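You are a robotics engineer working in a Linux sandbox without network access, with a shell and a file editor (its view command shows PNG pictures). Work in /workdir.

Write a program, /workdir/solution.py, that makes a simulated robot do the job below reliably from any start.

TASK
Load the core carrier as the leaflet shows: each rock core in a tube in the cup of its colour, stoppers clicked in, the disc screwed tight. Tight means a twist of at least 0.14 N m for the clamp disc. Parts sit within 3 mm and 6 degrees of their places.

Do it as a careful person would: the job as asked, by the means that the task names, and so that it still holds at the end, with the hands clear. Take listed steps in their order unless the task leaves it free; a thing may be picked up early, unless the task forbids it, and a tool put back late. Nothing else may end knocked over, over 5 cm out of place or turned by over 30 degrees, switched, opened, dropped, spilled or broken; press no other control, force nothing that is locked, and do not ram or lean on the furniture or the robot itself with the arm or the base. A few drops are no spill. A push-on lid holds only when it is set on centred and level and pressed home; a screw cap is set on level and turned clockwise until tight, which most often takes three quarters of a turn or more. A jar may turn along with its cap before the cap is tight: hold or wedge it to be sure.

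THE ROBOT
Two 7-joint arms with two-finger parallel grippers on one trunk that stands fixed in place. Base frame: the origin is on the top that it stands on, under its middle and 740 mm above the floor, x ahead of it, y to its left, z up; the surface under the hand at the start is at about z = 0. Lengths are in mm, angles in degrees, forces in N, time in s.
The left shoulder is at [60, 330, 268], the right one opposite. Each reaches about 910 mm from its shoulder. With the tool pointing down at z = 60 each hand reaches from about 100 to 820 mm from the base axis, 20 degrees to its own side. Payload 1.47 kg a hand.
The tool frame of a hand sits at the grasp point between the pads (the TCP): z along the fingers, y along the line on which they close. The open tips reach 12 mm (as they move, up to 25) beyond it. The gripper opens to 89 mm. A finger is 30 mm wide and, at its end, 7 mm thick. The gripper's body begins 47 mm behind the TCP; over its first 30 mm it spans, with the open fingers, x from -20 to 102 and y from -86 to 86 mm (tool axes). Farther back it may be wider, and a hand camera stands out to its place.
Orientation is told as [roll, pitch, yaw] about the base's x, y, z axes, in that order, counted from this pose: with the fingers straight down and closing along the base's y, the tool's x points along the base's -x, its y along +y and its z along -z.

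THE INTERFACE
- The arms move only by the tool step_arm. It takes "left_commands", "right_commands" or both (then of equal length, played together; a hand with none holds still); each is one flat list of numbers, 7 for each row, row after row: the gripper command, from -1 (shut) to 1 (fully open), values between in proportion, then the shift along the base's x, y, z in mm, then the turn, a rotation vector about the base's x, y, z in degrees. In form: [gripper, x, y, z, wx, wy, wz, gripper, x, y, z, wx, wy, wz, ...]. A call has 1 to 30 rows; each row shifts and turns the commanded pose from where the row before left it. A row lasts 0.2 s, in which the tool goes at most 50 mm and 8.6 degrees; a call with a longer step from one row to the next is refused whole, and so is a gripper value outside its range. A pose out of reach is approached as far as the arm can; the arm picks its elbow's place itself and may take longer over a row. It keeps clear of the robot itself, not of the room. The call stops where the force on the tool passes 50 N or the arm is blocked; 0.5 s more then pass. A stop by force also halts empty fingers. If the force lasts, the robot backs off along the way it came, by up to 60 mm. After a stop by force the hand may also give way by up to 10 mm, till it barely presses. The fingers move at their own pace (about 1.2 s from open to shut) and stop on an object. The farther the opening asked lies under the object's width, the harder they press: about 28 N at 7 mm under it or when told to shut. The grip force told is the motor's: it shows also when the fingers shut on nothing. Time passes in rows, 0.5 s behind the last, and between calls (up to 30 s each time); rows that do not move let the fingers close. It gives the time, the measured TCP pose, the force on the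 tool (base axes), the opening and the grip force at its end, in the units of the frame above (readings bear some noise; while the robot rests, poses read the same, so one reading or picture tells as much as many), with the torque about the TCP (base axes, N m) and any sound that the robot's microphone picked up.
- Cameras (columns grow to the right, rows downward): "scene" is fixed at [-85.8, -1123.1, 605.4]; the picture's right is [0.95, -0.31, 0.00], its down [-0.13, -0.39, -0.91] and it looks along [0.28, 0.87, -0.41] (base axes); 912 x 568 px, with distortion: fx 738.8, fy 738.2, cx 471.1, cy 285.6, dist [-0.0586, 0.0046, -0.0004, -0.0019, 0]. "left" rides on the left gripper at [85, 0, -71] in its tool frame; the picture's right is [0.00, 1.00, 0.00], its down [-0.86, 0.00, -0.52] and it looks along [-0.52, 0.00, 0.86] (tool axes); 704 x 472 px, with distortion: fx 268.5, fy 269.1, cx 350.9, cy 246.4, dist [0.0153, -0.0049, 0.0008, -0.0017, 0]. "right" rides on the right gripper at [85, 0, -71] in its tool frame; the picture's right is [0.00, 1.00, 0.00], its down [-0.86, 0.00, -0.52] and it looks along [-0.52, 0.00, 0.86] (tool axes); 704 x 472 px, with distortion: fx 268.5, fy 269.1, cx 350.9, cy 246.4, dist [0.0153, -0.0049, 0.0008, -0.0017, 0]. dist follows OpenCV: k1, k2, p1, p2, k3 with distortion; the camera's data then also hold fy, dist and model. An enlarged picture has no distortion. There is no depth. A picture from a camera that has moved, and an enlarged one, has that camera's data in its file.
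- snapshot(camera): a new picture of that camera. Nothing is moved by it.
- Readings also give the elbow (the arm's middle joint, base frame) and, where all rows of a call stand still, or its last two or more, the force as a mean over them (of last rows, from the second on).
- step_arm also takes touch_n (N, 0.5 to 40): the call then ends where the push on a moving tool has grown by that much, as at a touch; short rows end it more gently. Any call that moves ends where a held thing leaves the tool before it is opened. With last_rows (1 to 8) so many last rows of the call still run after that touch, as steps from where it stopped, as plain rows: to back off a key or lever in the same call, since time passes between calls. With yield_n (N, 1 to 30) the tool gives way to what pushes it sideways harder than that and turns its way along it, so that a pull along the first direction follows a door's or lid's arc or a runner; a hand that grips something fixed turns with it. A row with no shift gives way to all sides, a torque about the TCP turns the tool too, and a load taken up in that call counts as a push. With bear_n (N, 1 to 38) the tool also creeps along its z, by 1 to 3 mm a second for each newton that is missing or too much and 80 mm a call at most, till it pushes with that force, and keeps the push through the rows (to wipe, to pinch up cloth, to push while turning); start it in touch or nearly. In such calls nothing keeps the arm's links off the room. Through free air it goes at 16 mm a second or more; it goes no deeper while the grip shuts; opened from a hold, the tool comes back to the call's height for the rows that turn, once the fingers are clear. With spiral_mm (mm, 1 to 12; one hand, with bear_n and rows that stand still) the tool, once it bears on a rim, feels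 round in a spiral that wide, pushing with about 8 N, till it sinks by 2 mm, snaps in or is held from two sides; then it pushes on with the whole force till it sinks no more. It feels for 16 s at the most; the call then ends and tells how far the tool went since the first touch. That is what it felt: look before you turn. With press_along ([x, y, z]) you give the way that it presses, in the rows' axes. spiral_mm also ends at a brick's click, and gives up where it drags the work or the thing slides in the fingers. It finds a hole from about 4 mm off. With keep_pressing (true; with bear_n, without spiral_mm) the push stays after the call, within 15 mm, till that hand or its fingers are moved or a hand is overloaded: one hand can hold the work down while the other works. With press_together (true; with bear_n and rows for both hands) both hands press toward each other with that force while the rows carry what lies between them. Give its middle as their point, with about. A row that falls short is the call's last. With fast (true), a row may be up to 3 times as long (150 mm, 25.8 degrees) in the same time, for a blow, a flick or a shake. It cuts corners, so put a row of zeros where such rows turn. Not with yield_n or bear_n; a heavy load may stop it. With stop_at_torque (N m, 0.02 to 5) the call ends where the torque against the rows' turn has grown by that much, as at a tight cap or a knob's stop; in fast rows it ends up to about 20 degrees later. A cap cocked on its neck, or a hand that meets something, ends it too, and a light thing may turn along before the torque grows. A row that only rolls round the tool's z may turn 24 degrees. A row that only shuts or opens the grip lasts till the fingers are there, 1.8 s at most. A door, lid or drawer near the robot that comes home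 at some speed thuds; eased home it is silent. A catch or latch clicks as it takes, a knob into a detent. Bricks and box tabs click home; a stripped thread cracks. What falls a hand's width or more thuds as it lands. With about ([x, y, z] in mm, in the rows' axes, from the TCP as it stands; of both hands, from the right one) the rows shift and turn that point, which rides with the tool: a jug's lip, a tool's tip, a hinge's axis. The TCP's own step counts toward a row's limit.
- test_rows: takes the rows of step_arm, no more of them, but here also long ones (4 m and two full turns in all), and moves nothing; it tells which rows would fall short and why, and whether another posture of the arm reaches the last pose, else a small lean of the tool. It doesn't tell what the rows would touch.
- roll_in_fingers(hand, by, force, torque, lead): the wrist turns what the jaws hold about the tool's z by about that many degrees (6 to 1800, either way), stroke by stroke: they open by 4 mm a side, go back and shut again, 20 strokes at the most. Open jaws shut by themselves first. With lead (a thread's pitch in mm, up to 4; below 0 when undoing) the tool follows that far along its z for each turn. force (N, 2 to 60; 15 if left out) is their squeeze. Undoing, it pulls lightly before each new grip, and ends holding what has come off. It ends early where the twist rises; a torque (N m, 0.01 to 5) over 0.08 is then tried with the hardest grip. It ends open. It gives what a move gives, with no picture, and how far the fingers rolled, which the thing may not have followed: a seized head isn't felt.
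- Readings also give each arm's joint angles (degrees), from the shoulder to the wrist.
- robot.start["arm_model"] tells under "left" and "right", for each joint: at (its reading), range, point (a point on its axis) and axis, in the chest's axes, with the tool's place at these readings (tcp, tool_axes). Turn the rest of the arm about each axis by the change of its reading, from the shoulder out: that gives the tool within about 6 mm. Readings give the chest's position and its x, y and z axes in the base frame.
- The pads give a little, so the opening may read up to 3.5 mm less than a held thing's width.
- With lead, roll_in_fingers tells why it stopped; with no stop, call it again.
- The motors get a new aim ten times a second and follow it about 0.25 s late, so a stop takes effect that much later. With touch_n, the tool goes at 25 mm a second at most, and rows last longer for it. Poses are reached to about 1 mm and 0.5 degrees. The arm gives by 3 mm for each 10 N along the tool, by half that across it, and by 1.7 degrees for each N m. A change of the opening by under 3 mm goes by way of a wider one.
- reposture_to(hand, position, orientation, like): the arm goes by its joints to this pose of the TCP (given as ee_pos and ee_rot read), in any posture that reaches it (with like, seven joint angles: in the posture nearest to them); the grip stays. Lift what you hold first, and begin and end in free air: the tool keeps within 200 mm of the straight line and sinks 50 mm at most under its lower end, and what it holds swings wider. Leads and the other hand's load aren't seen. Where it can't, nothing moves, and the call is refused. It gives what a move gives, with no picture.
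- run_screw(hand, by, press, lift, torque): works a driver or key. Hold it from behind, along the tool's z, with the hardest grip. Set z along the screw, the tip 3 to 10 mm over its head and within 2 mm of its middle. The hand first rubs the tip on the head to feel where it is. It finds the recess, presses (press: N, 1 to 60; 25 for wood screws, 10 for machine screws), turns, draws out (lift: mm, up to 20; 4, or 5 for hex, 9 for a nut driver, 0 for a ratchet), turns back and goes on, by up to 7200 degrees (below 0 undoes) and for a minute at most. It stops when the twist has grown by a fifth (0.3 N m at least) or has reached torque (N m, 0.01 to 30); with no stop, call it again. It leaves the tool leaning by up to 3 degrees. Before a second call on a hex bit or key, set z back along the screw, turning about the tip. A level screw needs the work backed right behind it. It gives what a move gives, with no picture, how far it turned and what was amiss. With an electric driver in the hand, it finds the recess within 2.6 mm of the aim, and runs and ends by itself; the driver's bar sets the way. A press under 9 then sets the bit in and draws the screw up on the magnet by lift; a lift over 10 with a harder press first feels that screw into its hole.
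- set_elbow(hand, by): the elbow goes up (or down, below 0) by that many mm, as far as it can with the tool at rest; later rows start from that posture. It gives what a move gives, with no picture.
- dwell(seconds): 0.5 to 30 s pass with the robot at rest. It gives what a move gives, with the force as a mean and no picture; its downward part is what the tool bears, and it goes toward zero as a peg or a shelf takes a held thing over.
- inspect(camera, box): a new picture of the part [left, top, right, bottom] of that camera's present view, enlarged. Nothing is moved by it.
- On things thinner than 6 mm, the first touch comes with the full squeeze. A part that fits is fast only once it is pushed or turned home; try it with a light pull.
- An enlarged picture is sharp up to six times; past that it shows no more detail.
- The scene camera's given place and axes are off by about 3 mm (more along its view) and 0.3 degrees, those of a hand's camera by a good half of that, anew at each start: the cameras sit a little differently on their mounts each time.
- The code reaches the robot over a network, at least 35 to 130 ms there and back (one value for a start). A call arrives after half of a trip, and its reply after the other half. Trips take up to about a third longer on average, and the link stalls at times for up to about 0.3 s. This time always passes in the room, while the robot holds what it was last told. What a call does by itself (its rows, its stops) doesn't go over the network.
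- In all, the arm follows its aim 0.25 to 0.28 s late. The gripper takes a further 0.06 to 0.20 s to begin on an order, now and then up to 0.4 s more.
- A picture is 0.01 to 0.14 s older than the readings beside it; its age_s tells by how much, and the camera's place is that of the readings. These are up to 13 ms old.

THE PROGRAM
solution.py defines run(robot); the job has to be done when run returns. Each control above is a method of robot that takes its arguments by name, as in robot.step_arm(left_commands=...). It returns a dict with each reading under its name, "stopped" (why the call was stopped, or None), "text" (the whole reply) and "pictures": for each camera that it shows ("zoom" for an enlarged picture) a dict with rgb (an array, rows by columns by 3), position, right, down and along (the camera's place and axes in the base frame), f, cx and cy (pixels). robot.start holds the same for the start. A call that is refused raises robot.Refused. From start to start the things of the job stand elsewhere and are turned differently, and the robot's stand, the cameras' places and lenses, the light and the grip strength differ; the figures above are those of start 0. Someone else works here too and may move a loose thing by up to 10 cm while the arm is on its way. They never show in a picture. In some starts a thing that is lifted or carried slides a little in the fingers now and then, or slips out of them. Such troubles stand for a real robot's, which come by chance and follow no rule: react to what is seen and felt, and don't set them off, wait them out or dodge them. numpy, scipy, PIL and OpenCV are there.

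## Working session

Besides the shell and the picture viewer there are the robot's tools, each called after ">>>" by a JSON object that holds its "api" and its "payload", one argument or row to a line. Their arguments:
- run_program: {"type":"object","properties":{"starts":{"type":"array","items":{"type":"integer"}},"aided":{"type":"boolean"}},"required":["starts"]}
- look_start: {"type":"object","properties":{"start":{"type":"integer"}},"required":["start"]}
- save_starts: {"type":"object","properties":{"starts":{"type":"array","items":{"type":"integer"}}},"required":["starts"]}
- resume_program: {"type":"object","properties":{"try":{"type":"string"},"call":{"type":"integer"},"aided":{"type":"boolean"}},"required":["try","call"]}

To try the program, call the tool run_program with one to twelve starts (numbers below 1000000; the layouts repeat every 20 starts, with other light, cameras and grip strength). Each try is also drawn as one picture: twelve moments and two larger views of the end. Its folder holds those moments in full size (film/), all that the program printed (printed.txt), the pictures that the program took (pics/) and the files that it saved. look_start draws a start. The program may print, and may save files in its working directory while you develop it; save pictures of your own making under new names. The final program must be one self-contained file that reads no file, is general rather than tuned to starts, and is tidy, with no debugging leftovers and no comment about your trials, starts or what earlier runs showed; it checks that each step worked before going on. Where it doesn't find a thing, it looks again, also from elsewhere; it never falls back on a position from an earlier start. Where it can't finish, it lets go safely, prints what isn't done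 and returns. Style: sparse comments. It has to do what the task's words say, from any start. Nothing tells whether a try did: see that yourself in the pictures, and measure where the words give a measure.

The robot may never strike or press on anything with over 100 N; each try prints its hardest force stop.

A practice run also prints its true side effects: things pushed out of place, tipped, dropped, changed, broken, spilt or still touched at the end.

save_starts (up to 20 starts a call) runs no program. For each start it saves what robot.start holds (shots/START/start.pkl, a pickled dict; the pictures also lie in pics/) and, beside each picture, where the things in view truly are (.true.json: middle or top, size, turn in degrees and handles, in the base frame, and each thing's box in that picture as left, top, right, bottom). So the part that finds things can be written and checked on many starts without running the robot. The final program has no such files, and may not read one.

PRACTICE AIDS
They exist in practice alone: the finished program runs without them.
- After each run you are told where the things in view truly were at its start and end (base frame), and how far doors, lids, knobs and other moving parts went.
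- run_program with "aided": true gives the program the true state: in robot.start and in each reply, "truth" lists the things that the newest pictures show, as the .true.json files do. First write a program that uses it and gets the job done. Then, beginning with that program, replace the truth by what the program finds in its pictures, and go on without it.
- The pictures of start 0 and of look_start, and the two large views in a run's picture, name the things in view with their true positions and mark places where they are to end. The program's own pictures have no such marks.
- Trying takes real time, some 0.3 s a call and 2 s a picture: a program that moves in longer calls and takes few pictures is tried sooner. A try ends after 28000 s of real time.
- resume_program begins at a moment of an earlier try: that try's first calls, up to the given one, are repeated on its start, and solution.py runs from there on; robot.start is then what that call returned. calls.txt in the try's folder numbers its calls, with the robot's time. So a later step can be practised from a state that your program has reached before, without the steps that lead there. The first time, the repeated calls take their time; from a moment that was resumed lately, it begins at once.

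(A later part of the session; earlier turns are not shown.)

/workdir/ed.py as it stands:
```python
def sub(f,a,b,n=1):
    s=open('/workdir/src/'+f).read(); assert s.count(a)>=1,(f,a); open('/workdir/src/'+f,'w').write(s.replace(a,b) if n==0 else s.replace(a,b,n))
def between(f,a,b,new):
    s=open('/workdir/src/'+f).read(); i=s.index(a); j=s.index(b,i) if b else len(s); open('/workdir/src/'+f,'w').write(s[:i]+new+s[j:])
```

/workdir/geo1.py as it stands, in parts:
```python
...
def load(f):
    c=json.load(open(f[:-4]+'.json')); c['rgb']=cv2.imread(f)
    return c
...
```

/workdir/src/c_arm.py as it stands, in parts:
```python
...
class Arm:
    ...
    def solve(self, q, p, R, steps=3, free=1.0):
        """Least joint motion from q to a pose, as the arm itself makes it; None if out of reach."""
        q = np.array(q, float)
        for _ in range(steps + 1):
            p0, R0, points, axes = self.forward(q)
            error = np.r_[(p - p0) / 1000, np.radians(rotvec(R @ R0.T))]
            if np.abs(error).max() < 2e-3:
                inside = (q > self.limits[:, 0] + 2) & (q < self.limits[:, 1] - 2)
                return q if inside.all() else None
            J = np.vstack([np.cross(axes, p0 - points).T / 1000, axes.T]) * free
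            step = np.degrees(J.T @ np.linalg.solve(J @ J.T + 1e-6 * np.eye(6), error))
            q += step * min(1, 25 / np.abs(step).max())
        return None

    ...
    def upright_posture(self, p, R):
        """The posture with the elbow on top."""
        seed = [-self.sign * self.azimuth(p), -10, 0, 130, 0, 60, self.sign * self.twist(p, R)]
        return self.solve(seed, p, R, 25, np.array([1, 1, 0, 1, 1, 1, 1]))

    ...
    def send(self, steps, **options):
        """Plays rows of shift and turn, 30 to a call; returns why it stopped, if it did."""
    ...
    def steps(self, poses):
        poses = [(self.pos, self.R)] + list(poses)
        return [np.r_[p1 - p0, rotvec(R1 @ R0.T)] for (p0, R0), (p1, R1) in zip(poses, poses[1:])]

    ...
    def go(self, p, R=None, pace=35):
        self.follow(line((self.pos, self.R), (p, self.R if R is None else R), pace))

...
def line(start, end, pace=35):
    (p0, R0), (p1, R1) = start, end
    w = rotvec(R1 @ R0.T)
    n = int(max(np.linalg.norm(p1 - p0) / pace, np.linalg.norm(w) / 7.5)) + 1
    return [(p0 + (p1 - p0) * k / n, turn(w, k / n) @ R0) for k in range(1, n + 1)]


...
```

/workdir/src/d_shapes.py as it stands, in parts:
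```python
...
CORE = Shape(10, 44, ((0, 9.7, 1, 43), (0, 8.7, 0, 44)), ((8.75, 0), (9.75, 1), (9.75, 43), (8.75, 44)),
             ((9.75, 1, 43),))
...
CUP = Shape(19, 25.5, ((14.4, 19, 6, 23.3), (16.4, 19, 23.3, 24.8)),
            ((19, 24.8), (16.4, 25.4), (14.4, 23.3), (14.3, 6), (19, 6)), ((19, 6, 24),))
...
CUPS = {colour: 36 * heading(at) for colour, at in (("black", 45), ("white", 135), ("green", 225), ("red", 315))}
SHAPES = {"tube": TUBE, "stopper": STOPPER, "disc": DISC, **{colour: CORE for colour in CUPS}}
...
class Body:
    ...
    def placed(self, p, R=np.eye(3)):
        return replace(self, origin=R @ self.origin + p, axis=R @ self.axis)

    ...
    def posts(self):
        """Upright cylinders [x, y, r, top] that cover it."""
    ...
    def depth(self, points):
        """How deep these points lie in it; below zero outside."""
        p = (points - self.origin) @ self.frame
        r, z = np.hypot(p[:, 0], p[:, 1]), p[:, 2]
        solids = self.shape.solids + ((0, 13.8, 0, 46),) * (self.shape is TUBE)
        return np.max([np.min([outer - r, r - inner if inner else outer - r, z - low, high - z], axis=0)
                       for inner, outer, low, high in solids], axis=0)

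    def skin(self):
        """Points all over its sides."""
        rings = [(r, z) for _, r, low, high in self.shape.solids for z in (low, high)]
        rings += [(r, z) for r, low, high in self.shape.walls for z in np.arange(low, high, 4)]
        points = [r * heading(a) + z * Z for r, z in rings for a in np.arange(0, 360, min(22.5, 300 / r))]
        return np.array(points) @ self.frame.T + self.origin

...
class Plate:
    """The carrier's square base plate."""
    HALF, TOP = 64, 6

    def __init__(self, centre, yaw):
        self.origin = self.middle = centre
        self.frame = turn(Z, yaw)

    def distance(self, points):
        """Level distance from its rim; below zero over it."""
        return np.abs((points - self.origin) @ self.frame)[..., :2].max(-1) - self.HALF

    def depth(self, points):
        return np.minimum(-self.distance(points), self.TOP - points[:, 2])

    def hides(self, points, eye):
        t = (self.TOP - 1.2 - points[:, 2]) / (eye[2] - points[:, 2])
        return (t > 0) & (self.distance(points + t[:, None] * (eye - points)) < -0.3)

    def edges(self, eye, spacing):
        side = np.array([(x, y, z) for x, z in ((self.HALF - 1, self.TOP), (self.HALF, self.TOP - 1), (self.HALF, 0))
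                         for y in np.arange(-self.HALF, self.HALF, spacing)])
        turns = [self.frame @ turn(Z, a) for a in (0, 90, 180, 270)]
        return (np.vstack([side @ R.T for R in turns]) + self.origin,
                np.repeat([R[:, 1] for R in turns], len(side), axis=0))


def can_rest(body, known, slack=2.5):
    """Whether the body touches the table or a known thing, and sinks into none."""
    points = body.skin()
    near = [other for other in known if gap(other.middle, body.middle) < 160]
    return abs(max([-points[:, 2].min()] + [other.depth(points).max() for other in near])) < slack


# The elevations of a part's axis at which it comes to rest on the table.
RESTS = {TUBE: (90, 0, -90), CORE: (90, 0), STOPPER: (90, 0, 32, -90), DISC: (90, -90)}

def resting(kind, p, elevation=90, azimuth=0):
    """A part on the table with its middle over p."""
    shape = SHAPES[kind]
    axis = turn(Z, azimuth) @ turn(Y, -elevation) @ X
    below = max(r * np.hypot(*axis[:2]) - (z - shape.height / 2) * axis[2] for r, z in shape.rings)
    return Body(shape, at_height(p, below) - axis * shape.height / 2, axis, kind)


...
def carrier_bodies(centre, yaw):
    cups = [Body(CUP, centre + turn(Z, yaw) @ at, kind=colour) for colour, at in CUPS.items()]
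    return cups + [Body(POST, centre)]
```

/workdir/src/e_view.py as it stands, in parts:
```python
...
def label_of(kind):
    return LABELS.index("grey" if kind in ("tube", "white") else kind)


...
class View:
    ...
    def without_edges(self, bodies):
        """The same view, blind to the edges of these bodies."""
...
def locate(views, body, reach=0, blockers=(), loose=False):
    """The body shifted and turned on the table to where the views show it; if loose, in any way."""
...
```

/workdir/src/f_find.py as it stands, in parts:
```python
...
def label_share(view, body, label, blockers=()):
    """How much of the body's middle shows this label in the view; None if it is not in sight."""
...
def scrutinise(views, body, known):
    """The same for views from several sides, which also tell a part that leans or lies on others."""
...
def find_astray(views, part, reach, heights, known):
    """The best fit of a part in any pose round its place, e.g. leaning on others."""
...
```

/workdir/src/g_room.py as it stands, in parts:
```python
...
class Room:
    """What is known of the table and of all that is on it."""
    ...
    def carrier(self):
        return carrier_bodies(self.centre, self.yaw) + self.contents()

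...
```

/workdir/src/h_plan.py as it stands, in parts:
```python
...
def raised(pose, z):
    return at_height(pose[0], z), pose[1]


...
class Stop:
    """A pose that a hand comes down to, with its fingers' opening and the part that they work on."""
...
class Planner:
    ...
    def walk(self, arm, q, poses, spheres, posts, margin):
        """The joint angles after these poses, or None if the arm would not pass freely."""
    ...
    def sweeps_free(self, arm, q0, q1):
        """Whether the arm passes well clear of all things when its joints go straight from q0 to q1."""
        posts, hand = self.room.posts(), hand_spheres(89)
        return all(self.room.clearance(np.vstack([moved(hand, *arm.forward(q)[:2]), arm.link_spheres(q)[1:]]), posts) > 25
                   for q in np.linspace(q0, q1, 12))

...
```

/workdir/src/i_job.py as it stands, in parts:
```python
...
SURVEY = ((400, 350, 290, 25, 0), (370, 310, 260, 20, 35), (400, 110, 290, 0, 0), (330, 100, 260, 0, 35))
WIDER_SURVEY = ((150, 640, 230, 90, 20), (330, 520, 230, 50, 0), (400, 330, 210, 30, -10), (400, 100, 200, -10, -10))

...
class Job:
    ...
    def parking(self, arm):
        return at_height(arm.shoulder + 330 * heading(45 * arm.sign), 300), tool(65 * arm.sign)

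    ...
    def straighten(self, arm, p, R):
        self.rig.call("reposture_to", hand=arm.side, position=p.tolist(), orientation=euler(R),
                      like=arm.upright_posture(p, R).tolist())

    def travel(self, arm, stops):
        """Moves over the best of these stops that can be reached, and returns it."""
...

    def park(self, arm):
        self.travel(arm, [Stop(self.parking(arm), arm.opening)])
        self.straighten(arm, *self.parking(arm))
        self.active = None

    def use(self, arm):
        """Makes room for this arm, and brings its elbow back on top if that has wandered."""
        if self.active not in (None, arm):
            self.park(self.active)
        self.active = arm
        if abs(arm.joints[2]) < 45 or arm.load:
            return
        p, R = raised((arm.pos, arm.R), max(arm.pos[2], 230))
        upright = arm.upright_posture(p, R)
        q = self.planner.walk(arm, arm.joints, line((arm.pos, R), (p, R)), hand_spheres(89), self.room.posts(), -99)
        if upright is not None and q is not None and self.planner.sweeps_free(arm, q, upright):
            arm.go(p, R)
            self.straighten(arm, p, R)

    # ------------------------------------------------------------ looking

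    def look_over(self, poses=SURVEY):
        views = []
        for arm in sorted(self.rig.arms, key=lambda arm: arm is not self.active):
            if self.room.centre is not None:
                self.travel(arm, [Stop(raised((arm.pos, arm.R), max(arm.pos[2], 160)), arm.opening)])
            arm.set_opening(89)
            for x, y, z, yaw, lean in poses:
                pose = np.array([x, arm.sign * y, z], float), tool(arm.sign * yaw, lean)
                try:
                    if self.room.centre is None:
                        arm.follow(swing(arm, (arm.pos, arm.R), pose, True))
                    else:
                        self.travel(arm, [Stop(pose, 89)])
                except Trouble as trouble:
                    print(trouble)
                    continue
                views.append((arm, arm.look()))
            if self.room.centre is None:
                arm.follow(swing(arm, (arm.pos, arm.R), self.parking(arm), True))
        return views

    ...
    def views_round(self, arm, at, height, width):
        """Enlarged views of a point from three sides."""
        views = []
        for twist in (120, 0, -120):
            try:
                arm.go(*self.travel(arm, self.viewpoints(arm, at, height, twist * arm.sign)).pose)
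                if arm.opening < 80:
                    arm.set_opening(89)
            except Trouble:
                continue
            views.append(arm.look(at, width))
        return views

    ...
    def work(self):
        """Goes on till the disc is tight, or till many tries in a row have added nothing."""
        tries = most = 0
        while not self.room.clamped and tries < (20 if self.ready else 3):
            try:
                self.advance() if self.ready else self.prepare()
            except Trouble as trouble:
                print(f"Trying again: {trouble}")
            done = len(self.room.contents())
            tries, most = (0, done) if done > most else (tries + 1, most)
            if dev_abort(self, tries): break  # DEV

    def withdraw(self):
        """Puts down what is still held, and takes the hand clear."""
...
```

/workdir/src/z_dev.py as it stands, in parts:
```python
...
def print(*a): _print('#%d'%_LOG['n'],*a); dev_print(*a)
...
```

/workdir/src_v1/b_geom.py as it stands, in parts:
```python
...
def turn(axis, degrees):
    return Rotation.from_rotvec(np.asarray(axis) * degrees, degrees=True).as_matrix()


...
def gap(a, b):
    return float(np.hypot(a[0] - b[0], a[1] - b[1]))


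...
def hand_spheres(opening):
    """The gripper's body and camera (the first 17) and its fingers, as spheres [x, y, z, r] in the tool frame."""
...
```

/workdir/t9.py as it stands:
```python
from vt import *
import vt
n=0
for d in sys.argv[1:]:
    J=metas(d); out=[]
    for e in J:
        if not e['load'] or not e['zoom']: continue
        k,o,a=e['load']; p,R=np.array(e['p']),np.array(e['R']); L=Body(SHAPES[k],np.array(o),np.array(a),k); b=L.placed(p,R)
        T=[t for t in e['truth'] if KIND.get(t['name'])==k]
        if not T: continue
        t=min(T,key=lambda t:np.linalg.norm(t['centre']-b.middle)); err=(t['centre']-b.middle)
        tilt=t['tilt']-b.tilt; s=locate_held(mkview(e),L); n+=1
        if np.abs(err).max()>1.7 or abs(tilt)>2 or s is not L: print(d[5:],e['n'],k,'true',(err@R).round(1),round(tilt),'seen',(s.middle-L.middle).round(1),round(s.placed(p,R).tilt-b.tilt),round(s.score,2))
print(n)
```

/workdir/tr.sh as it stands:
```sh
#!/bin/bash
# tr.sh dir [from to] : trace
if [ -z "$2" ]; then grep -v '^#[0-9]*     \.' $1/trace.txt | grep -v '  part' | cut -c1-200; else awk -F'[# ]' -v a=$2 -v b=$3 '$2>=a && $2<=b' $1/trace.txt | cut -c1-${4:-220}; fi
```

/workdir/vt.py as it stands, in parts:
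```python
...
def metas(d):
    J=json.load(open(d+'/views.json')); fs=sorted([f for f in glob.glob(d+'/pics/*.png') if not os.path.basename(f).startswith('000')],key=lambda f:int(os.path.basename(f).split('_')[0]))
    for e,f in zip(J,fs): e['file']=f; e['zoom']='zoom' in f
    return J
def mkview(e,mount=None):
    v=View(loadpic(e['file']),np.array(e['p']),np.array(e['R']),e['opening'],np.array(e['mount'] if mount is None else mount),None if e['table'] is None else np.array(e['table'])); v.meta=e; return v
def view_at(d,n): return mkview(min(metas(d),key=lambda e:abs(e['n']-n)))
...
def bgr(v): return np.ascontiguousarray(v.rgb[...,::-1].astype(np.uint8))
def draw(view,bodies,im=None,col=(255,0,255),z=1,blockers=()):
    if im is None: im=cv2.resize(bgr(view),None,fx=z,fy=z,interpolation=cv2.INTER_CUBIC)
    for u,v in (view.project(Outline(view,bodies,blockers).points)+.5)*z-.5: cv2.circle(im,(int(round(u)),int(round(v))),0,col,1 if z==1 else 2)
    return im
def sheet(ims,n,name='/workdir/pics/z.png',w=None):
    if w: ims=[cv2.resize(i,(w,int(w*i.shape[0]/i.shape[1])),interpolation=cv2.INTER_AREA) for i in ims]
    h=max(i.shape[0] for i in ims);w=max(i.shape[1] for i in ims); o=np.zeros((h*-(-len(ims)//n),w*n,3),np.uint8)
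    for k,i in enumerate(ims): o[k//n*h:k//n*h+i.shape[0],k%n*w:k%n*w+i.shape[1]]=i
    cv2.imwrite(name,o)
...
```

>>> {"api": "run_program", "payload": {
  "starts": [66],
  "aided": true
}}

```text
start 66: the program ran to its end; ended at 416 s after 312 calls; force stops 0; side effects: none; picture: runs/017_start66/film.png
truly, at the start (base frame, mm): core tube middle [355.0, 247.0, 29.0], turned -64.0 degrees; red rock core middle [333.0, -278.0, 22.0], turned 99.0 degrees; black rock core middle [344.0, -157.0, 22.0], turned 4.0 degrees; core tube middle [455.0, 151.0, 29.0], turned -51.0 degrees; white rock core middle [356.0, -47.0, 22.0], turned -177.0 degrees; core tube middle [464.0, 298.0, 29.0], turned -71.0 degrees; green rock core middle [404.0, -94.0, 22.0], turned -22.0 degrees; tube stopper middle [201.0, 88.0, 10.0], turned -132.0 degrees; tube stopper middle [382.0, 166.0, 10.0], turned -126.0 degrees; tube stopper middle [324.0, 128.0, 10.0], turned 66.0 degrees; tube stopper middle [405.0, 84.0, 10.0], turned 57.0 degrees; clamp disc middle [168.0, -134.0, 12.0], turned -162.0 degrees; core carrier leaflet middle [610.0, 64.0, 133.0], turned -88.0 degrees
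truly, at the end (base frame, mm): core tube middle [351.0, 25.0, 35.0], turned -91.0 degrees; red rock core middle [333.0, -278.0, 22.0], turned 99.0 degrees; core tube middle [298.0, 23.0, 36.0], turned -30.0 degrees; black rock core middle [344.0, -157.0, 22.0], turned 4.0 degrees; core tube middle [299.0, 76.0, 35.0], turned -66.0 degrees; white rock core middle [315.0, 39.0, 42.0], turned 23.0 degrees; core tube middle [351.0, 75.0, 35.0], turned -41.0 degrees; green rock core middle [404.0, -94.0, 22.0], turned -22.0 degrees; tube stopper middle [201.0, 88.0, 10.0], turned -132.0 degrees; tube stopper middle [382.0, 166.0, 10.0], turned -126.0 degrees; tube stopper middle [324.0, 128.0, 10.0], turned 66.0 degrees; tube stopper middle [405.0, 84.0, 10.0], turned 57.0 degrees; clamp disc middle [168.0, -134.0, 12.0], turned -162.0 degrees
#217 Trying again: DEV dropped white 0 before
#283 CARRIER SEARCH ['white']
#312 the right hand finds no way
#312 the right hand finds no way
#312 Trying again: the right hand finds no way
#312 Trying again: the right hand finds no way
#312 Trying again: the right hand finds no way
#312 Trying again: the right hand finds no way
#312 Trying again: the right hand finds no way
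#312 Trying again: the right hand finds no way
#312 Trying again: the right hand finds no way
#312 Trying again: the right hand finds no way
#312 Trying again: the right hand finds no way
#312 Trying again: the right hand finds no way
#312 Trying again: the right hand finds no way
#312 Trying again: the right hand finds no way
#312 Trying again: the right hand finds no way
#312 Trying again: the right hand finds no way
#312 Trying again: the right hand finds no way
#312 Trying again: the right hand finds no way
#312 Trying again: the right hand finds no way
#312 Trying again: the right hand finds no way
#312 Trying again: the right hand finds no way
#312 Trying again: the right hand finds no way
#312 Trying again: the right hand finds no way
#312 Trying again: the right hand finds no way
#312 Trying again: the right hand finds no way
#312 Not done: core in the black cup, core in the white cup, core in the green cup, core in the red cup, stopper in the black cup, stopper in the white cup, stopper in the green cup, stopper in the red cup, disc screwed tight
#312 END {'black': 1, 'white': 1, 'green': 1, 'red': 1} False 416.3 cpu 78
```

```bash
cd /workdir
./tr.sh runs/017_start66 283 312 330 | grep -v 'Trying again\|  part' | tail -32 | cut -c1-330
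```

```text
#283 CARRIER SEARCH ['white']
#283 seated white 0.12 core tube [-0.27  0.21  3.  ] 0
#283 astray white [([313.0, 41.0, 35.0], 87, np.float64(0.21)), ([317.0, 40.0, 26.0], 93, np.float64(0.16)), ([308.0, 47.0, 28.0], 13, np.float64(0.14)), ([314.0, 40.0, 38.0], 71, np.float64(0.11)), ([287.0, 27.0, 77.0], 45, np.float64(0.1))]
#285     . step_a r 30  378.10 [313.4  42.  137. ] [  0.2   0.  138.1] F [-0.5  0.1  0. ] 88.9 [ 45   4  11 129  -1  48  98]  
#286     . step_a r 3  379.20 [312.5  41.3 132.3] [  0.1   0.  115.8] F [ 0.6 -0.9 -0.9] 88.9 [ 46   4  10 130  -1  47 121]  
#287     . step_a r 1  380.00 [313.6  40.7 132.2] [  0.2   0.  115.7] F [-0.4  0.2  0. ] 88.9 [ 46   4  10 130  -1  47 120]  
#288     . step_a r 1  380.80 [313.7  40.7 132.2] [  0.2   0.  115.5] F [ 0.3 -0.1  0.4] 88.9 [ 46   4  10 130  -1  47 121]  
#291     . step_a r 18  385.20 [312.6  41.1 131.9] [  -0.2    0.2 -124. ] F [ 0.8 -0.3  0. ] 88.9 [ 40   4  16 130  -1  46   0]  
#292     . step_a r 1  385.90 [313.4  40.4 132.9] [   0.    -0.3 -124.5] F [0.3 0.1 0.9] 88.9 [ 40   4  15 129  -1  47   1]  
#293     . step_a r 1  386.70 [313.4  40.3 133. ] [   0.    -0.3 -124.5] F [0.7 0.6 0.5] 88.9 [ 40   4  15 129  -1  47   1]  
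#296     . step_a r 18  391.10 [314.6  40.3 133. ] [ 0.1  0.2 -4.2] F [0.1 0.4 0.6] 88.9 [  35    4   21  130   -2   47 -119]  
#297     . step_a r 1  391.90 [313.1  41.3 132.7] [ 0.1  0.2 -4.2] F [0.3 0.3 0.1] 88.9 [  35    4   21  130   -2   47 -119]  
#298     . step_a r 1  392.70 [312.9  41.3 132.8] [ 0.1  0.2 -4.2] F [-1.2  0.3  0.4] 88.9 [  35    4   21  130   -2   47 -119]  
#299 recognise white [313.38  40.96  34.55] [('tube', 90, 0.08), ('tube', 180, 0.08), ('tube', 90, 0.1), ('white', 90, 0.07), ('white', 0, 0.14), ('white', 90, 0.08)]
#299 astray white [([313.0, 42.0, 31.0], 33, np.float64(0.18)), ([315.0, 42.0, 37.0], 74, np.float64(0.17)), ([315.0, 42.0, 37.0], 105, np.float64(0.17)), ([306.0, 45.0, 30.0], 1, np.float64(0.16)), ([317.0, 37.0, 34.0], 46, np.float64(0.13))]
#299 free 33.37 [312.86  41.71  30.51] 0.18
#299 STUDY nothing 0.18
#301     . step_a r 2  402.30 [312.9  41.3 160.7] [ 0.2  0.1 -4.2] F [0.  1.1 0.1] 88.9 [  35    1   21  128    0   51 -120]  
#302     . step_a r 1  403.10 [312.6  41.2 160.2] [ 0.1  0.2 -4.2] F [ 0.6 -0.5 -0.4] 88.9 [  35    1   21  128    0   51 -120]  
#304     . step_a r 27  409.30 [ 148.2 -642.5  229.6] [ -0.2  19.7 -90.2] F [ 0.5 -0.3  0.2] 88.9 [  -4  -30  -63  127  -17   87 -145]  
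#305     . step_a r 1  410.00 [ 148.2 -642.5  229.6] [ -0.2  19.8 -90.2] F [ 1.  -0.7 -0.9] 88.9 [  -4  -30  -63  127  -17   87 -145]  
#307     . step_a r 1  410.90 [ 148.6 -641.3  229.4] [ -0.2  19.8 -90.2] F [-0.4  0.4  0. ] 88.9 [  -4  -31  -63  127  -17   87 -145]  
#308     . repost r 0 {'hand': 'right'} 413.10 [ 148.2 -642.4  230. ] [ -0.3  19.8 -90.4] F [-0.4 -0.1 -0.5] 88.9 [ -73  -12   -4  127    4   84 -167]  
#310     . step_a r 9  415.50 [ 330.7 -520.5  230.1] [ -0.1   0.3 -49.7] F [0.1 0.2 0.6] 88.9 [ -54  -28   16  142    8   66 -173]  
#311     . step_a r 1  416.30 [ 330.6 -520.7  230. ] [  0.1   0.2 -49.8] F [0.1 0.1 0.1] 88.9 [ -53  -28   16  142    8   66 -173]  
#312 the right hand finds no way
#312 the right hand finds no way
#312 Not done: core in the black cup, core in the white cup, core in the green cup, core in the red cup, stopper in the black cup, stopper in the white cup, stopper in the green cup, stopper in the red cup, disc screwed tight
#312 END {'black': 1, 'white': 1, 'green': 1, 'red': 1} False 416.30 cpu 78
```

```bash
cd /workdir && python - <<'E'
from vt import *
import pickle
print(pickle.load(open('shots/0/start.pkl','rb'))['arm_model']['right']['range'])
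d='runs/017_start66'; J=metas(d)
print([(e['n'],e['zoom']) for e in J if 262<e['n']<302])
e=[e for e in J if e['n']==299][0]; print([t for t in e['truth'] if 'white' in t['name']])
sheet([bgr(mkview(e)) for e in J if 262<e['n']<302][:6],3,w=620)
E
```

```text
[[-175.0, 175.0], [-116.0, 118.0], [-175.0, 175.0], [-3.0, 181.0], [-175.0, 175.0], [-95.0, 178.0], [-175.0, 175.0]]
[(271, True), (278, True), (283, True), (289, True), (294, True), (299, True)]
[{'name': 'white rock core', 'centre': [315.0, 39.0, 42.0], 'size': [20.0, 20.0, 44.0], 'yaw': 23.0, 'tilt': 123, 'foot_top_z': [18.0, 65.0]}]
```

View /workdir/pics/z.png

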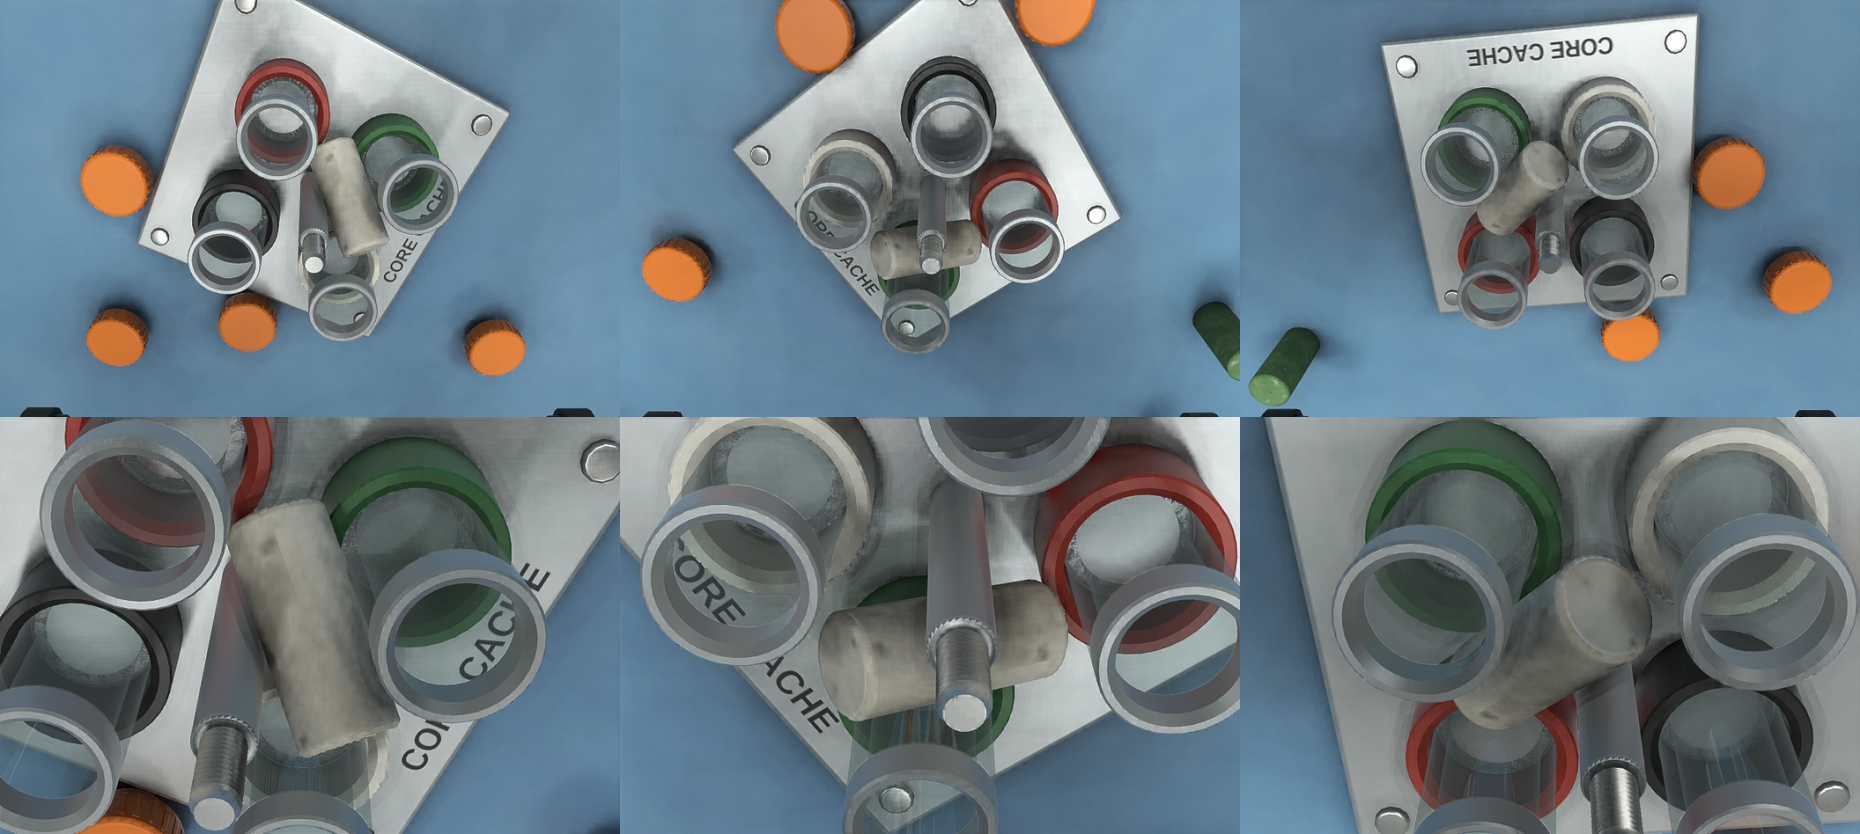

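```bash
cd /workdir && cat > t15.py <<'E'
from vt import *
import vt
vt.dev_print=lambda *a:print(*[str(x).replace('np.float64','') for x in a])
d='runs/017_start66'; J=metas(d); s=[e for e in J if 'search' in e][0]['search']
r=Room([]); r.centre=np.array(s['centre']); r.yaw=s['yaw']; r.filled=s['filled']; known=[*r.carrier(),r.plate]
for ns in ((271,278,283),(289,294,299)):
    V=[view_at(d,n) for n in ns]; B=[v.without_edges(known) for v in V]
    best=max((locate(B,Body(CORE,np.array([315,39,42.])-22*ax,ax,'white'),0,known,True) for ax in [turn(Z,a)@turn(Y,57)@Z for a in range(110,160,10)]),key=lambda b:b.score)
    P=best.skin(); print(best.middle,best.tilt,best.score,[round(k.depth(P).max(),1) for k in known],[label_share(v,best,label_of('white'),known) for v in B])
    b=find_astray(V,resting('white',r.centre),84,(18,44,70,96),known) if ns[0]==271 else scrutinise(V,b,known); print(b.middle,b.tilt,b.score)
E
python t15.py
```

```text
[314.09  39.25  41.15] 56.932960403666264 0.5089070498640716 [np.float64(-22.7), np.float64(-11.9), np.float64(-0.5), np.float64(-2.6), np.float64(-0.4), np.float64(-27.9), np.float64(-3.7), np.float64(2.8), np.float64(-2.7), np.float64(-15.6)] [1.0, 0.9130434782608695, 1.0]
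astray white [([313.0, 41.0, 35.0], 87, (0.21)), ([354.0, 77.0, 89.0], 36, (0.19)), ([317.0, 40.0, 26.0], 93, (0.16)), ([347.0, 75.0, 85.0], 12, (0.15)), ([324.0, 96.0, 55.0], 32, (0.11))]
[313.38  40.96  34.55] 86.58811650050286 0.21009577647074684
[314.14  39.19  41.26] 56.67699851009632 0.4956055947482492 [np.float64(-22.7), np.float64(-11.9), np.float64(-0.5), np.float64(-2.7), np.float64(-0.4), np.float64(-27.9), np.float64(-3.8), np.float64(2.8), np.float64(-2.6), np.float64(-15.7)] [1.0, 1.0, 0.8148148148148148]
recognise white [313.38  40.96  34.55] [('tube', 90, 0.08), ('tube', 180, 0.08), ('tube', 90, 0.1), ('white', 90, 0.07), ('white', 0, 0.14), ('white', 90, 0.08)]
astray white [([313.0, 42.0, 31.0], 33, (0.18)), ([315.0, 42.0, 37.0], 74, (0.17)), ([315.0, 42.0, 37.0], 105, (0.17)), ([306.0, 45.0, 30.0], 1, (0.16)), ([317.0, 37.0, 34.0], 46, (0.13))]
free 33.37339059906637 [312.86  41.71  30.51] 0.18211022000161517
[312.86  41.71  30.51] 33.37339059906637 0.18211022000161517
```

```bash
cd /workdir && cat > e1.py <<'E'
from ed import *
between('d_shapes.py','def can_rest','# The elevations of','''def can_rest(body, known, slack=2.5):
    """Whether the body touches the table or a known thing, and sinks into none more than that may give way."""
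    points = body.skin()
    depths = [(-points[:, 2].min(), 0)] + [(other.depth(points).max(), 3 * (other.kind in SHAPES))
                                           for other in known if gap(other.middle, body.middle) < 160]
    return max(depth for depth, _ in depths) > -slack and max(depth - give for depth, give in depths) < slack


''')
sub('d_shapes.py','''    HALF, TOP = 64, 6
''','''    HALF, TOP = 64, 6
    kind = "plate"
''')
sub('d_shapes.py','Body(CUP, centre + turn(Z, yaw) @ at, kind=colour) for colour, at in CUPS.items()]','Body(CUP, centre + turn(Z, yaw) @ at) for at in CUPS.values()]')
sub('c_arm.py','''        q = np.array(q, float)
        for _ in range(steps + 1):''','''        q = np.array(q, float)
        low, high = np.minimum(self.limits[:, 0] + 2, q - 0.5), np.maximum(self.limits[:, 1] - 2, q + 0.5)
        for _ in range(steps + 1):''')
sub('c_arm.py','''                inside = (q > self.limits[:, 0] + 2) & (q < self.limits[:, 1] - 2)
                return q if inside.all() else None''','''                return q if ((low < q) & (q < high)).all() else None''')
sub('c_arm.py','''        return self.solve(seed, p, R, 25,''','''        return self.solve(np.clip(seed, *(self.limits + [3, -3]).T), p, R, 25,''')
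sub('i_job.py','((150, 640, 230, 90, 20), (330, 520, 230, 50, 0),','((150, 640, 230, 102, 20), (330, 520, 230, 62, 0),')
between('i_job.py','    def park(self, arm):','    # ------------------------------------------------------------ looking','''    def park(self, arm):
        try:
            self.travel(arm, [Stop(self.parking(arm), arm.opening)])
        except Trouble:
            arm.send(arm.steps(line((arm.pos, arm.R), raised((arm.pos, arm.R), 300))))
            if not self.planner.sweeps_free(arm, arm.joints, arm.upright_posture(*self.parking(arm))):
                raise
        self.straighten(arm, *self.parking(arm))
        self.active = None

    def use(self, arm):
        """Makes room for this arm, and brings its elbow back on top if that has wandered."""
        if self.active not in (None, arm):
            self.park(self.active)
        self.active = arm
        if abs(arm.joints[2]) < 45 or arm.load:
            return
        p, R = raised((arm.pos, arm.R), max(arm.pos[2], 230))
        upright = arm.upright_posture(p, R)
        q = self.planner.walk(arm, arm.joints, line((arm.pos, R), (p, R)), hand_spheres(89), self.room.posts(), -99)
        if upright is not None and q is not None and self.planner.sweeps_free(arm, q, upright):
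            arm.go(p, R)
            self.straighten(arm, p, R)

''')
sub('i_job.py','''                print(f"Trying again: {trouble}")
            done =''','''                print(f"Trying again: {trouble}")
                if tries % 4 == 3:
                    self.withdraw()
            done =''')
sub('i_job.py','''                except Trouble as trouble:
                    print(trouble)
                    continue''','''                except Trouble:
                    continue''')
E
python e1.py; grep -n "kind=colour\|\.kind" src/e_view.py src/f_find.py | head -20; python t15.py | grep -v '^\[.*np.float'; ./build.sh; python mock.py | cut -c1-60 | head -4
```

```text
src/e_view.py:215:    dev_print("held", load.kind, unmoved, "seen", seen.middle - load.middle, seen.axis - load.axis, seen.score)  # DEV
src/f_find.py:115:    shares = sorted(label_share(o.view, body, label_of(body.kind), near) or 0 for o in outlines)
src/f_find.py:170:    guesses = [b for kind in lookalikes(body.kind) for b in identify(views, kind, body.middle, blockers, reach)[:4]]
src/f_find.py:172:    dev_print("recognise", body.kind, body.middle, [(b.kind, round(b.tilt), round(b.score, 2)) for b in found])  # DEV
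src/f_find.py:192:    shares = [label_share(view, body, label_of(body.kind), known) for view in views]
src/f_find.py:219:    dev_print("astray", part.kind, [(b.middle.round().tolist(), round(b.tilt), round(b.score, 2)) for b in distinct(found)[:5]])  # DEV
astray white [([314.0, 39.0, 41.0], 57, (0.51)), ([354.0, 77.0, 89.0], 36, (0.19)), ([347.0, 75.0, 85.0], 12, (0.15)), ([324.0, 96.0, 55.0], 32, (0.11)), ([331.0, 80.0, 72.0], 75, (0.1))]
[314.11  39.26  41.19] 57.00849555264683 0.5109090021719959
recognise white [314.11  39.26  41.19] [('tube', 90, 0.09), ('tube', 90, 0.06), ('white', 90, 0.07), ('white', 0, 0.14)]
free 56.67324768718834 [314.15  39.19  41.24] 0.49494614757874417
[314.15  39.19  41.24] 56.67324768718834 0.49494614757874417
1896 solution.py
tube 90 0 (300, 150) 1.9 ('left', array([-0.,  0., 61.]), ar
tube 0 30 (300, 150) 0.3 ('left', array([20.16,  0.  , 43.54
tube -90 0 (300, 150) 1.9 ('right', array([27.85,  0.  , -6.
red 0 0 (325, 24) 0.3 ('right', array([ -9.  , -22.  ,  16.2
```

>>> {"api": "run_program", "payload": {
  "starts": [66],
  "aided": true
}}

```text
start 66: the program ran to its end; ended at 1865 s after 1543 calls; force stops 0; side effects: none; picture: runs/018_start66/film.png
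truly, at the start (base frame, mm): core tube middle [355.0, 247.0, 29.0], turned -64.0 degrees; red rock core middle [333.0, -278.0, 22.0], turned 99.0 degrees; black rock core middle [344.0, -157.0, 22.0], turned 4.0 degrees; core tube middle [455.0, 151.0, 29.0], turned -51.0 degrees; white rock core middle [356.0, -47.0, 22.0], turned -177.0 degrees; core tube middle [464.0, 298.0, 29.0], turned -71.0 degrees; green rock core middle [404.0, -94.0, 22.0], turned -22.0 degrees; tube stopper middle [201.0, 88.0, 10.0], turned -132.0 degrees; tube stopper middle [382.0, 166.0, 10.0], turned -126.0 degrees; tube stopper middle [324.0, 128.0, 10.0], turned 66.0 degrees; tube stopper middle [405.0, 84.0, 10.0], turned 57.0 degrees; clamp disc middle [168.0, -134.0, 12.0], turned -162.0 degrees; core carrier leaflet middle [610.0, 64.0, 133.0], turned -88.0 degrees
truly, at the end (base frame, mm): core tube middle [299.0, 76.0, 35.0], turned -91.0 degrees; red rock core middle [350.0, 24.0, 32.0], turned -177.0 degrees; core tube middle [300.0, 25.0, 35.0], turned -22.0 degrees; black rock core middle [350.0, 75.0, 32.0], turned 87.0 degrees; core tube middle [350.0, 25.0, 35.0], turned -50.0 degrees; white rock core middle [299.0, 76.0, 32.0], turned -15.0 degrees; core tube middle [351.0, 76.0, 35.0], turned -40.0 degrees; green rock core middle [300.0, 25.0, 32.0], turned 39.0 degrees; tube stopper middle [350.0, 25.0, 67.0], turned -117.0 degrees; tube stopper middle [299.0, 76.0, 67.0], turned -142.0 degrees; tube stopper middle [351.0, 76.0, 67.0], turned -60.0 degrees; tube stopper middle [300.0, 25.0, 67.0], turned -63.0 degrees; clamp disc middle [226.0, -124.0, 12.0], turned 93.0 degrees
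-37.  10.] tilt 90 0.6 white err [-0.1 -0.  -0.2] 90
#314 Trying again: the black has tipped in the fingers
#317 Trying again: DEV dropped black 9 before
#376 STUDY black [455. 125.  10.] tilt 90 0.76 black err [-0.  -0.1 -0.3] 90
#395 Trying again: DEV dropped green 0 before
#457 STUDY green [329. -38.  10.] tilt 90 0.46 green err [ 0.4  0.9 -0.2] 90
#535 STUDY white [260. -76.  10.] tilt 90 0.7 white err [-0.2  0.4 -0.2] 90
#633 STUDY green [333. -44.  10.] tilt 90 0.68 green err [ 0.   0.4 -0.2] 90
#679 STUDY green [333. -49.  10.] tilt 90 0.67 green err [-0.6  0.  -0.2] 90
#724 STUDY green [337. -50.   9.] tilt 91 0.69 green err [-0.5 -0.  -0.6] 90
#771 Trying again: DEV dropped green 24 before
#834 STUDY green [314. -43.  10.] tilt 90 0.66 green err [-0.9 -0.2 -0.2] 90
#877 STUDY green [310. -47.  10.] tilt 90 0.6 green err [-0.4  0.6 -0.2] 90
#979 STUDY black [460.  26.  10.] tilt 90 0.64 black err [ 0.3 -0.4 -0.2] 90
#1024 Trying again: DEV dropped black 87 before
#1085 STUDY black [459.  85.  10.] tilt 90 0.72 black err [ 0.   0.3 -0.3] 90
#1127 STUDY black [459.  26.  10.] tilt 90 0.65 black err [ 0.2  0.2 -0.2] 90
#1298 Trying again: DEV dropped stopper 58 before
#1350 Trying again: the stopper is not as it was
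#1368 STUDY stopper [196. 151.  10.] tilt 180 0.62 stopper err [-0.2  0.  -0.4] 180
#1421 STUDY stopper [197.  78.  10.] tilt 0 0.6 stopper err [-0.  -0.1 -0.5] 0
#1475 Trying again: DEV dropped disc 27 before
#1540 STUDY disc [ 226. -124.   12.] tilt 180 0.74 disc err [-0.2  0.2 -0. ] 180
#1540 Trying again: no hand gets at the disc
#1540 Trying again: no hand gets at the disc
#1540 Trying again: no hand gets at the disc
#1543 Trying again: no hand gets at the disc
#1543 Trying again: no hand gets at the disc
#1543 Trying again: no hand gets at the disc
#1543 Trying again: no hand gets at the disc
#1543 Trying again: no hand gets at the disc
#1543 Trying again: no hand gets at the disc
#1543 Trying again: no hand gets at the disc
#1543 Trying again: no hand gets at the disc
#1543 Trying again: no hand gets at the disc
#1543 Trying again: no hand gets at the disc
#1543 Trying again: no hand gets at the disc
#1543 Trying again: no hand gets at the disc
#1543 Trying again: no hand gets at the disc
#1543 Trying again: no hand gets at the disc
#1543 Trying again: no hand gets at the disc
#1543 Trying again: no hand gets at the disc
#1543 Not done: disc screwed tight
#1543 END {'black': 3, 'white': 3, 'green': 3, 'red': 3} False 1864.7 cpu 178
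```

```bash
cd /workdir && cp solution.py best_dev_2.py && ./tr.sh runs/018_start66 | awk -F'[# ]' '$2>=210 && $2<=900' | grep -v 'recognise\|free \|hover\|down \|fallen\| room \|astray' | cut -c1-170 | head -80
```

```text
#229 Trying again: DEV dropped white 0 before
#272 PARTS {'white': 1}
#290 STUDY white [163. -37.  10.] tilt 90 0.60 white err [-0.1 -0.  -0.2] 90
#294 option right black [ 342.5 -156.5    0. ] 20.00 [ 0.  0. -1.] -149.92 True True
#314 held black 0.09 seen [4.44 0.   5.97] [-0.28  0.    0.04] 0.32
#314 Trying again: the black has tipped in the fingers
#317 Trying again: DEV dropped black 9 before
#358 FALLEN white [162.94 -37.05   9.75] [0.89 0.45 0.  ] 0.60
#358 PARTS {'black': 1}
#376 STUDY black [455. 125.  10.] tilt 90 0.76 black err [-0.  -0.1 -0.3] 90
#378 option left green [402.5 -94.    0. ] 18.60 [ 0.  0. -1.] -224.92 True True
#395 Trying again: DEV dropped green 0 before
#439 FALLEN black [455.   124.95   9.75] [0.92 0.39 0.  ] 0.76
#439 FALLEN white [162.94 -37.05   9.75] [0.89 0.45 0.  ] 0.60
#439 PARTS {'green': 1}
#457 STUDY green [329. -38.  10.] tilt 90 0.46 green err [ 0.4  0.9 -0.2] 90
#459 option right red [ 332.5 -276.5    0. ] 19.70 [ 0.  0. -1.] -164.92 True True
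#478 held red 0.72 seen [0.05 0.   0.61] [-0.  0. -0.] 0.73
#482 inserted -0.26 [ 0.1 -0.1 -0.4]
#486 seated red 0.71 red rock core [-0.26 -0.93  0.  ] 0
#491 option left white [143.3  -46.97   9.75] -33.40 [-0.94  0.   -0.34] 26.82 False True
#511 held white 0.77 seen [-0.45  0.    1.3 ] [-0.    0.    0.01] 0.77
#535 STUDY white [260. -76.  10.] tilt 90 0.70 white err [-0.2  0.4 -0.2] 90
#537 option left white [237.76 -75.59   9.75] -4.30 [ 0.77  0.   -0.64] -179.90 False True
#557 held white 0.54 seen [ 5.17  0.   -4.7 ] [-0.07  0.   -0.07] 0.58
#564 option left white [260. -75.   0.] 20.00 [ 0.  0. -1.] -239.92 True True
#583 held white 0.60 seen [0.11 0.   0.61] [-0.01  0.   -0.  ] 0.62
#587 inserted 0.68 [0.  0.1 0. ]
#591 seated white 0.48 white rock core [0.73 0.23 0.  ] 0
#593 option left green [338.13 -58.25   9.75] -34.20 [-0.94  0.   -0.34] -246.56 False True
#612 held green 0.74 seen [-0.52  0.    1.35] [ 0.    0.   -0.01] 0.75
#633 STUDY green [333. -44.  10.] tilt 90 0.68 green err [ 0.   0.4 -0.2] 90
#635 option left green [314.01 -54.68   9.75] -33.00 [ 0.94  0.   -0.34] -149.71 False True
#657 held green 0.65 seen [0.18 0.   0.44] [-0.  0. -0.] 0.78
#679 STUDY green [333. -49.  10.] tilt 90 0.67 green err [-0.6  0.  -0.2] 90
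#681 option left green [314.38 -60.03   9.75] -31.40 [ 0.94  0.   -0.34] -149.80 False True
#702 held green 0.69 seen [0.04 0.   0.05] [-0.    0.   -0.01] 0.71
#724 STUDY green [337. -50.   9.] tilt 91 0.69 green err [-0.5 -0.  -0.6] 90
#726 option left green [355.54 -38.95   9.68] -3.00 [-0.64  0.   -0.77] -149.75 False True
#746 held green 0.66 seen [0.42 0.   0.45] [ 0.01  0.   -0.01] 0.67
#753 option left green [335. -50.   0.] 19.70 [ 0.  0. -1.] -239.92 True True
#771 Trying again: DEV dropped green 24 before
#816 FALLEN black [455.   124.95   9.75] [0.92 0.39 0.  ] 0.76
#816 PARTS {'green': 1}
#834 STUDY green [314. -43.  10.] tilt 90 0.66 green err [-0.9 -0.2 -0.2] 90
#836 option right green [321.88 -63.75   9.75] -32.10 [-0.94  0.   -0.34] -249.28 False True
#856 held green 0.58 seen [ 0.3   0.   -0.65] [-0.01  0.    0.02] 0.62
#877 STUDY green [310. -47.  10.] tilt 90 0.60 green err [-0.4  0.6 -0.2] 90
#879 option right green [331.56 -47.28   9.75] -2.50 [-0.64  0.   -0.77] -179.78 False True
#900 held green 0.58 seen [0.16 0.   0.2 ] [ 0.  0. -0.] 0.64
```

```bash
cd /workdir && python t9.py runs/018_start66; python - <<'E'
from vt import *
d='runs/018_start66'; ims=[]
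for n in (309,314):
    v=view_at(d,n); e=v.meta; k,o,a=e['load']; L=Body(SHAPES[k],np.array(o),np.array(a),k)
    v.rgb=255*(v.rgb/255)**.5
    ims.append(draw(v,[L.placed(v.hand_pos,v.hand_R)]))
sheet(ims,2)
E
```

```text
018_start66 314 black true [-0.9 -0.3  6.6] 3 seen [4.4 0.  6. ] 16 0.32
018_start66 552 white true [ 1.2  0.1 -1.3] 0 seen [0. 0. 0.] 0 0.0
018_start66 657 green true [-0.1 -0.4  0.3] 0 seen [0.2 0.  0.4] 0 0.78
018_start66 746 green true [ 0.5 -0.5  0.7] 179 seen [0. 0. 0.] 0 0.0
018_start66 768 green true [-0.4 -0.4 -0. ] 180 seen [0. 0. 0.] 0 0.0
018_start66 999 black true [ 0.8 -0.   0.6] 180 seen [0. 0. 0.] 0 0.0
018_start66 1021 black true [-0.1  0.7 -0. ] 180 seen [0. 0. 0.] 0 0.0
018_start66 1149 black true [-0.1 -0.   0.9] 180 seen [0. 0. 0.] 0 0.0
018_start66 1171 black true [0.1 0.1 0. ] 180 seen [0. 0. 0.] 0 0.0
018_start66 1176 black true [ 0.5  0.2 -0. ] 180 seen [0. 0. 0.] 0 0.0
018_start66 1394 stopper true [ 0.4 -0.3  1.3] 4 seen [0. 0. 0.] 0 0.0
58
```

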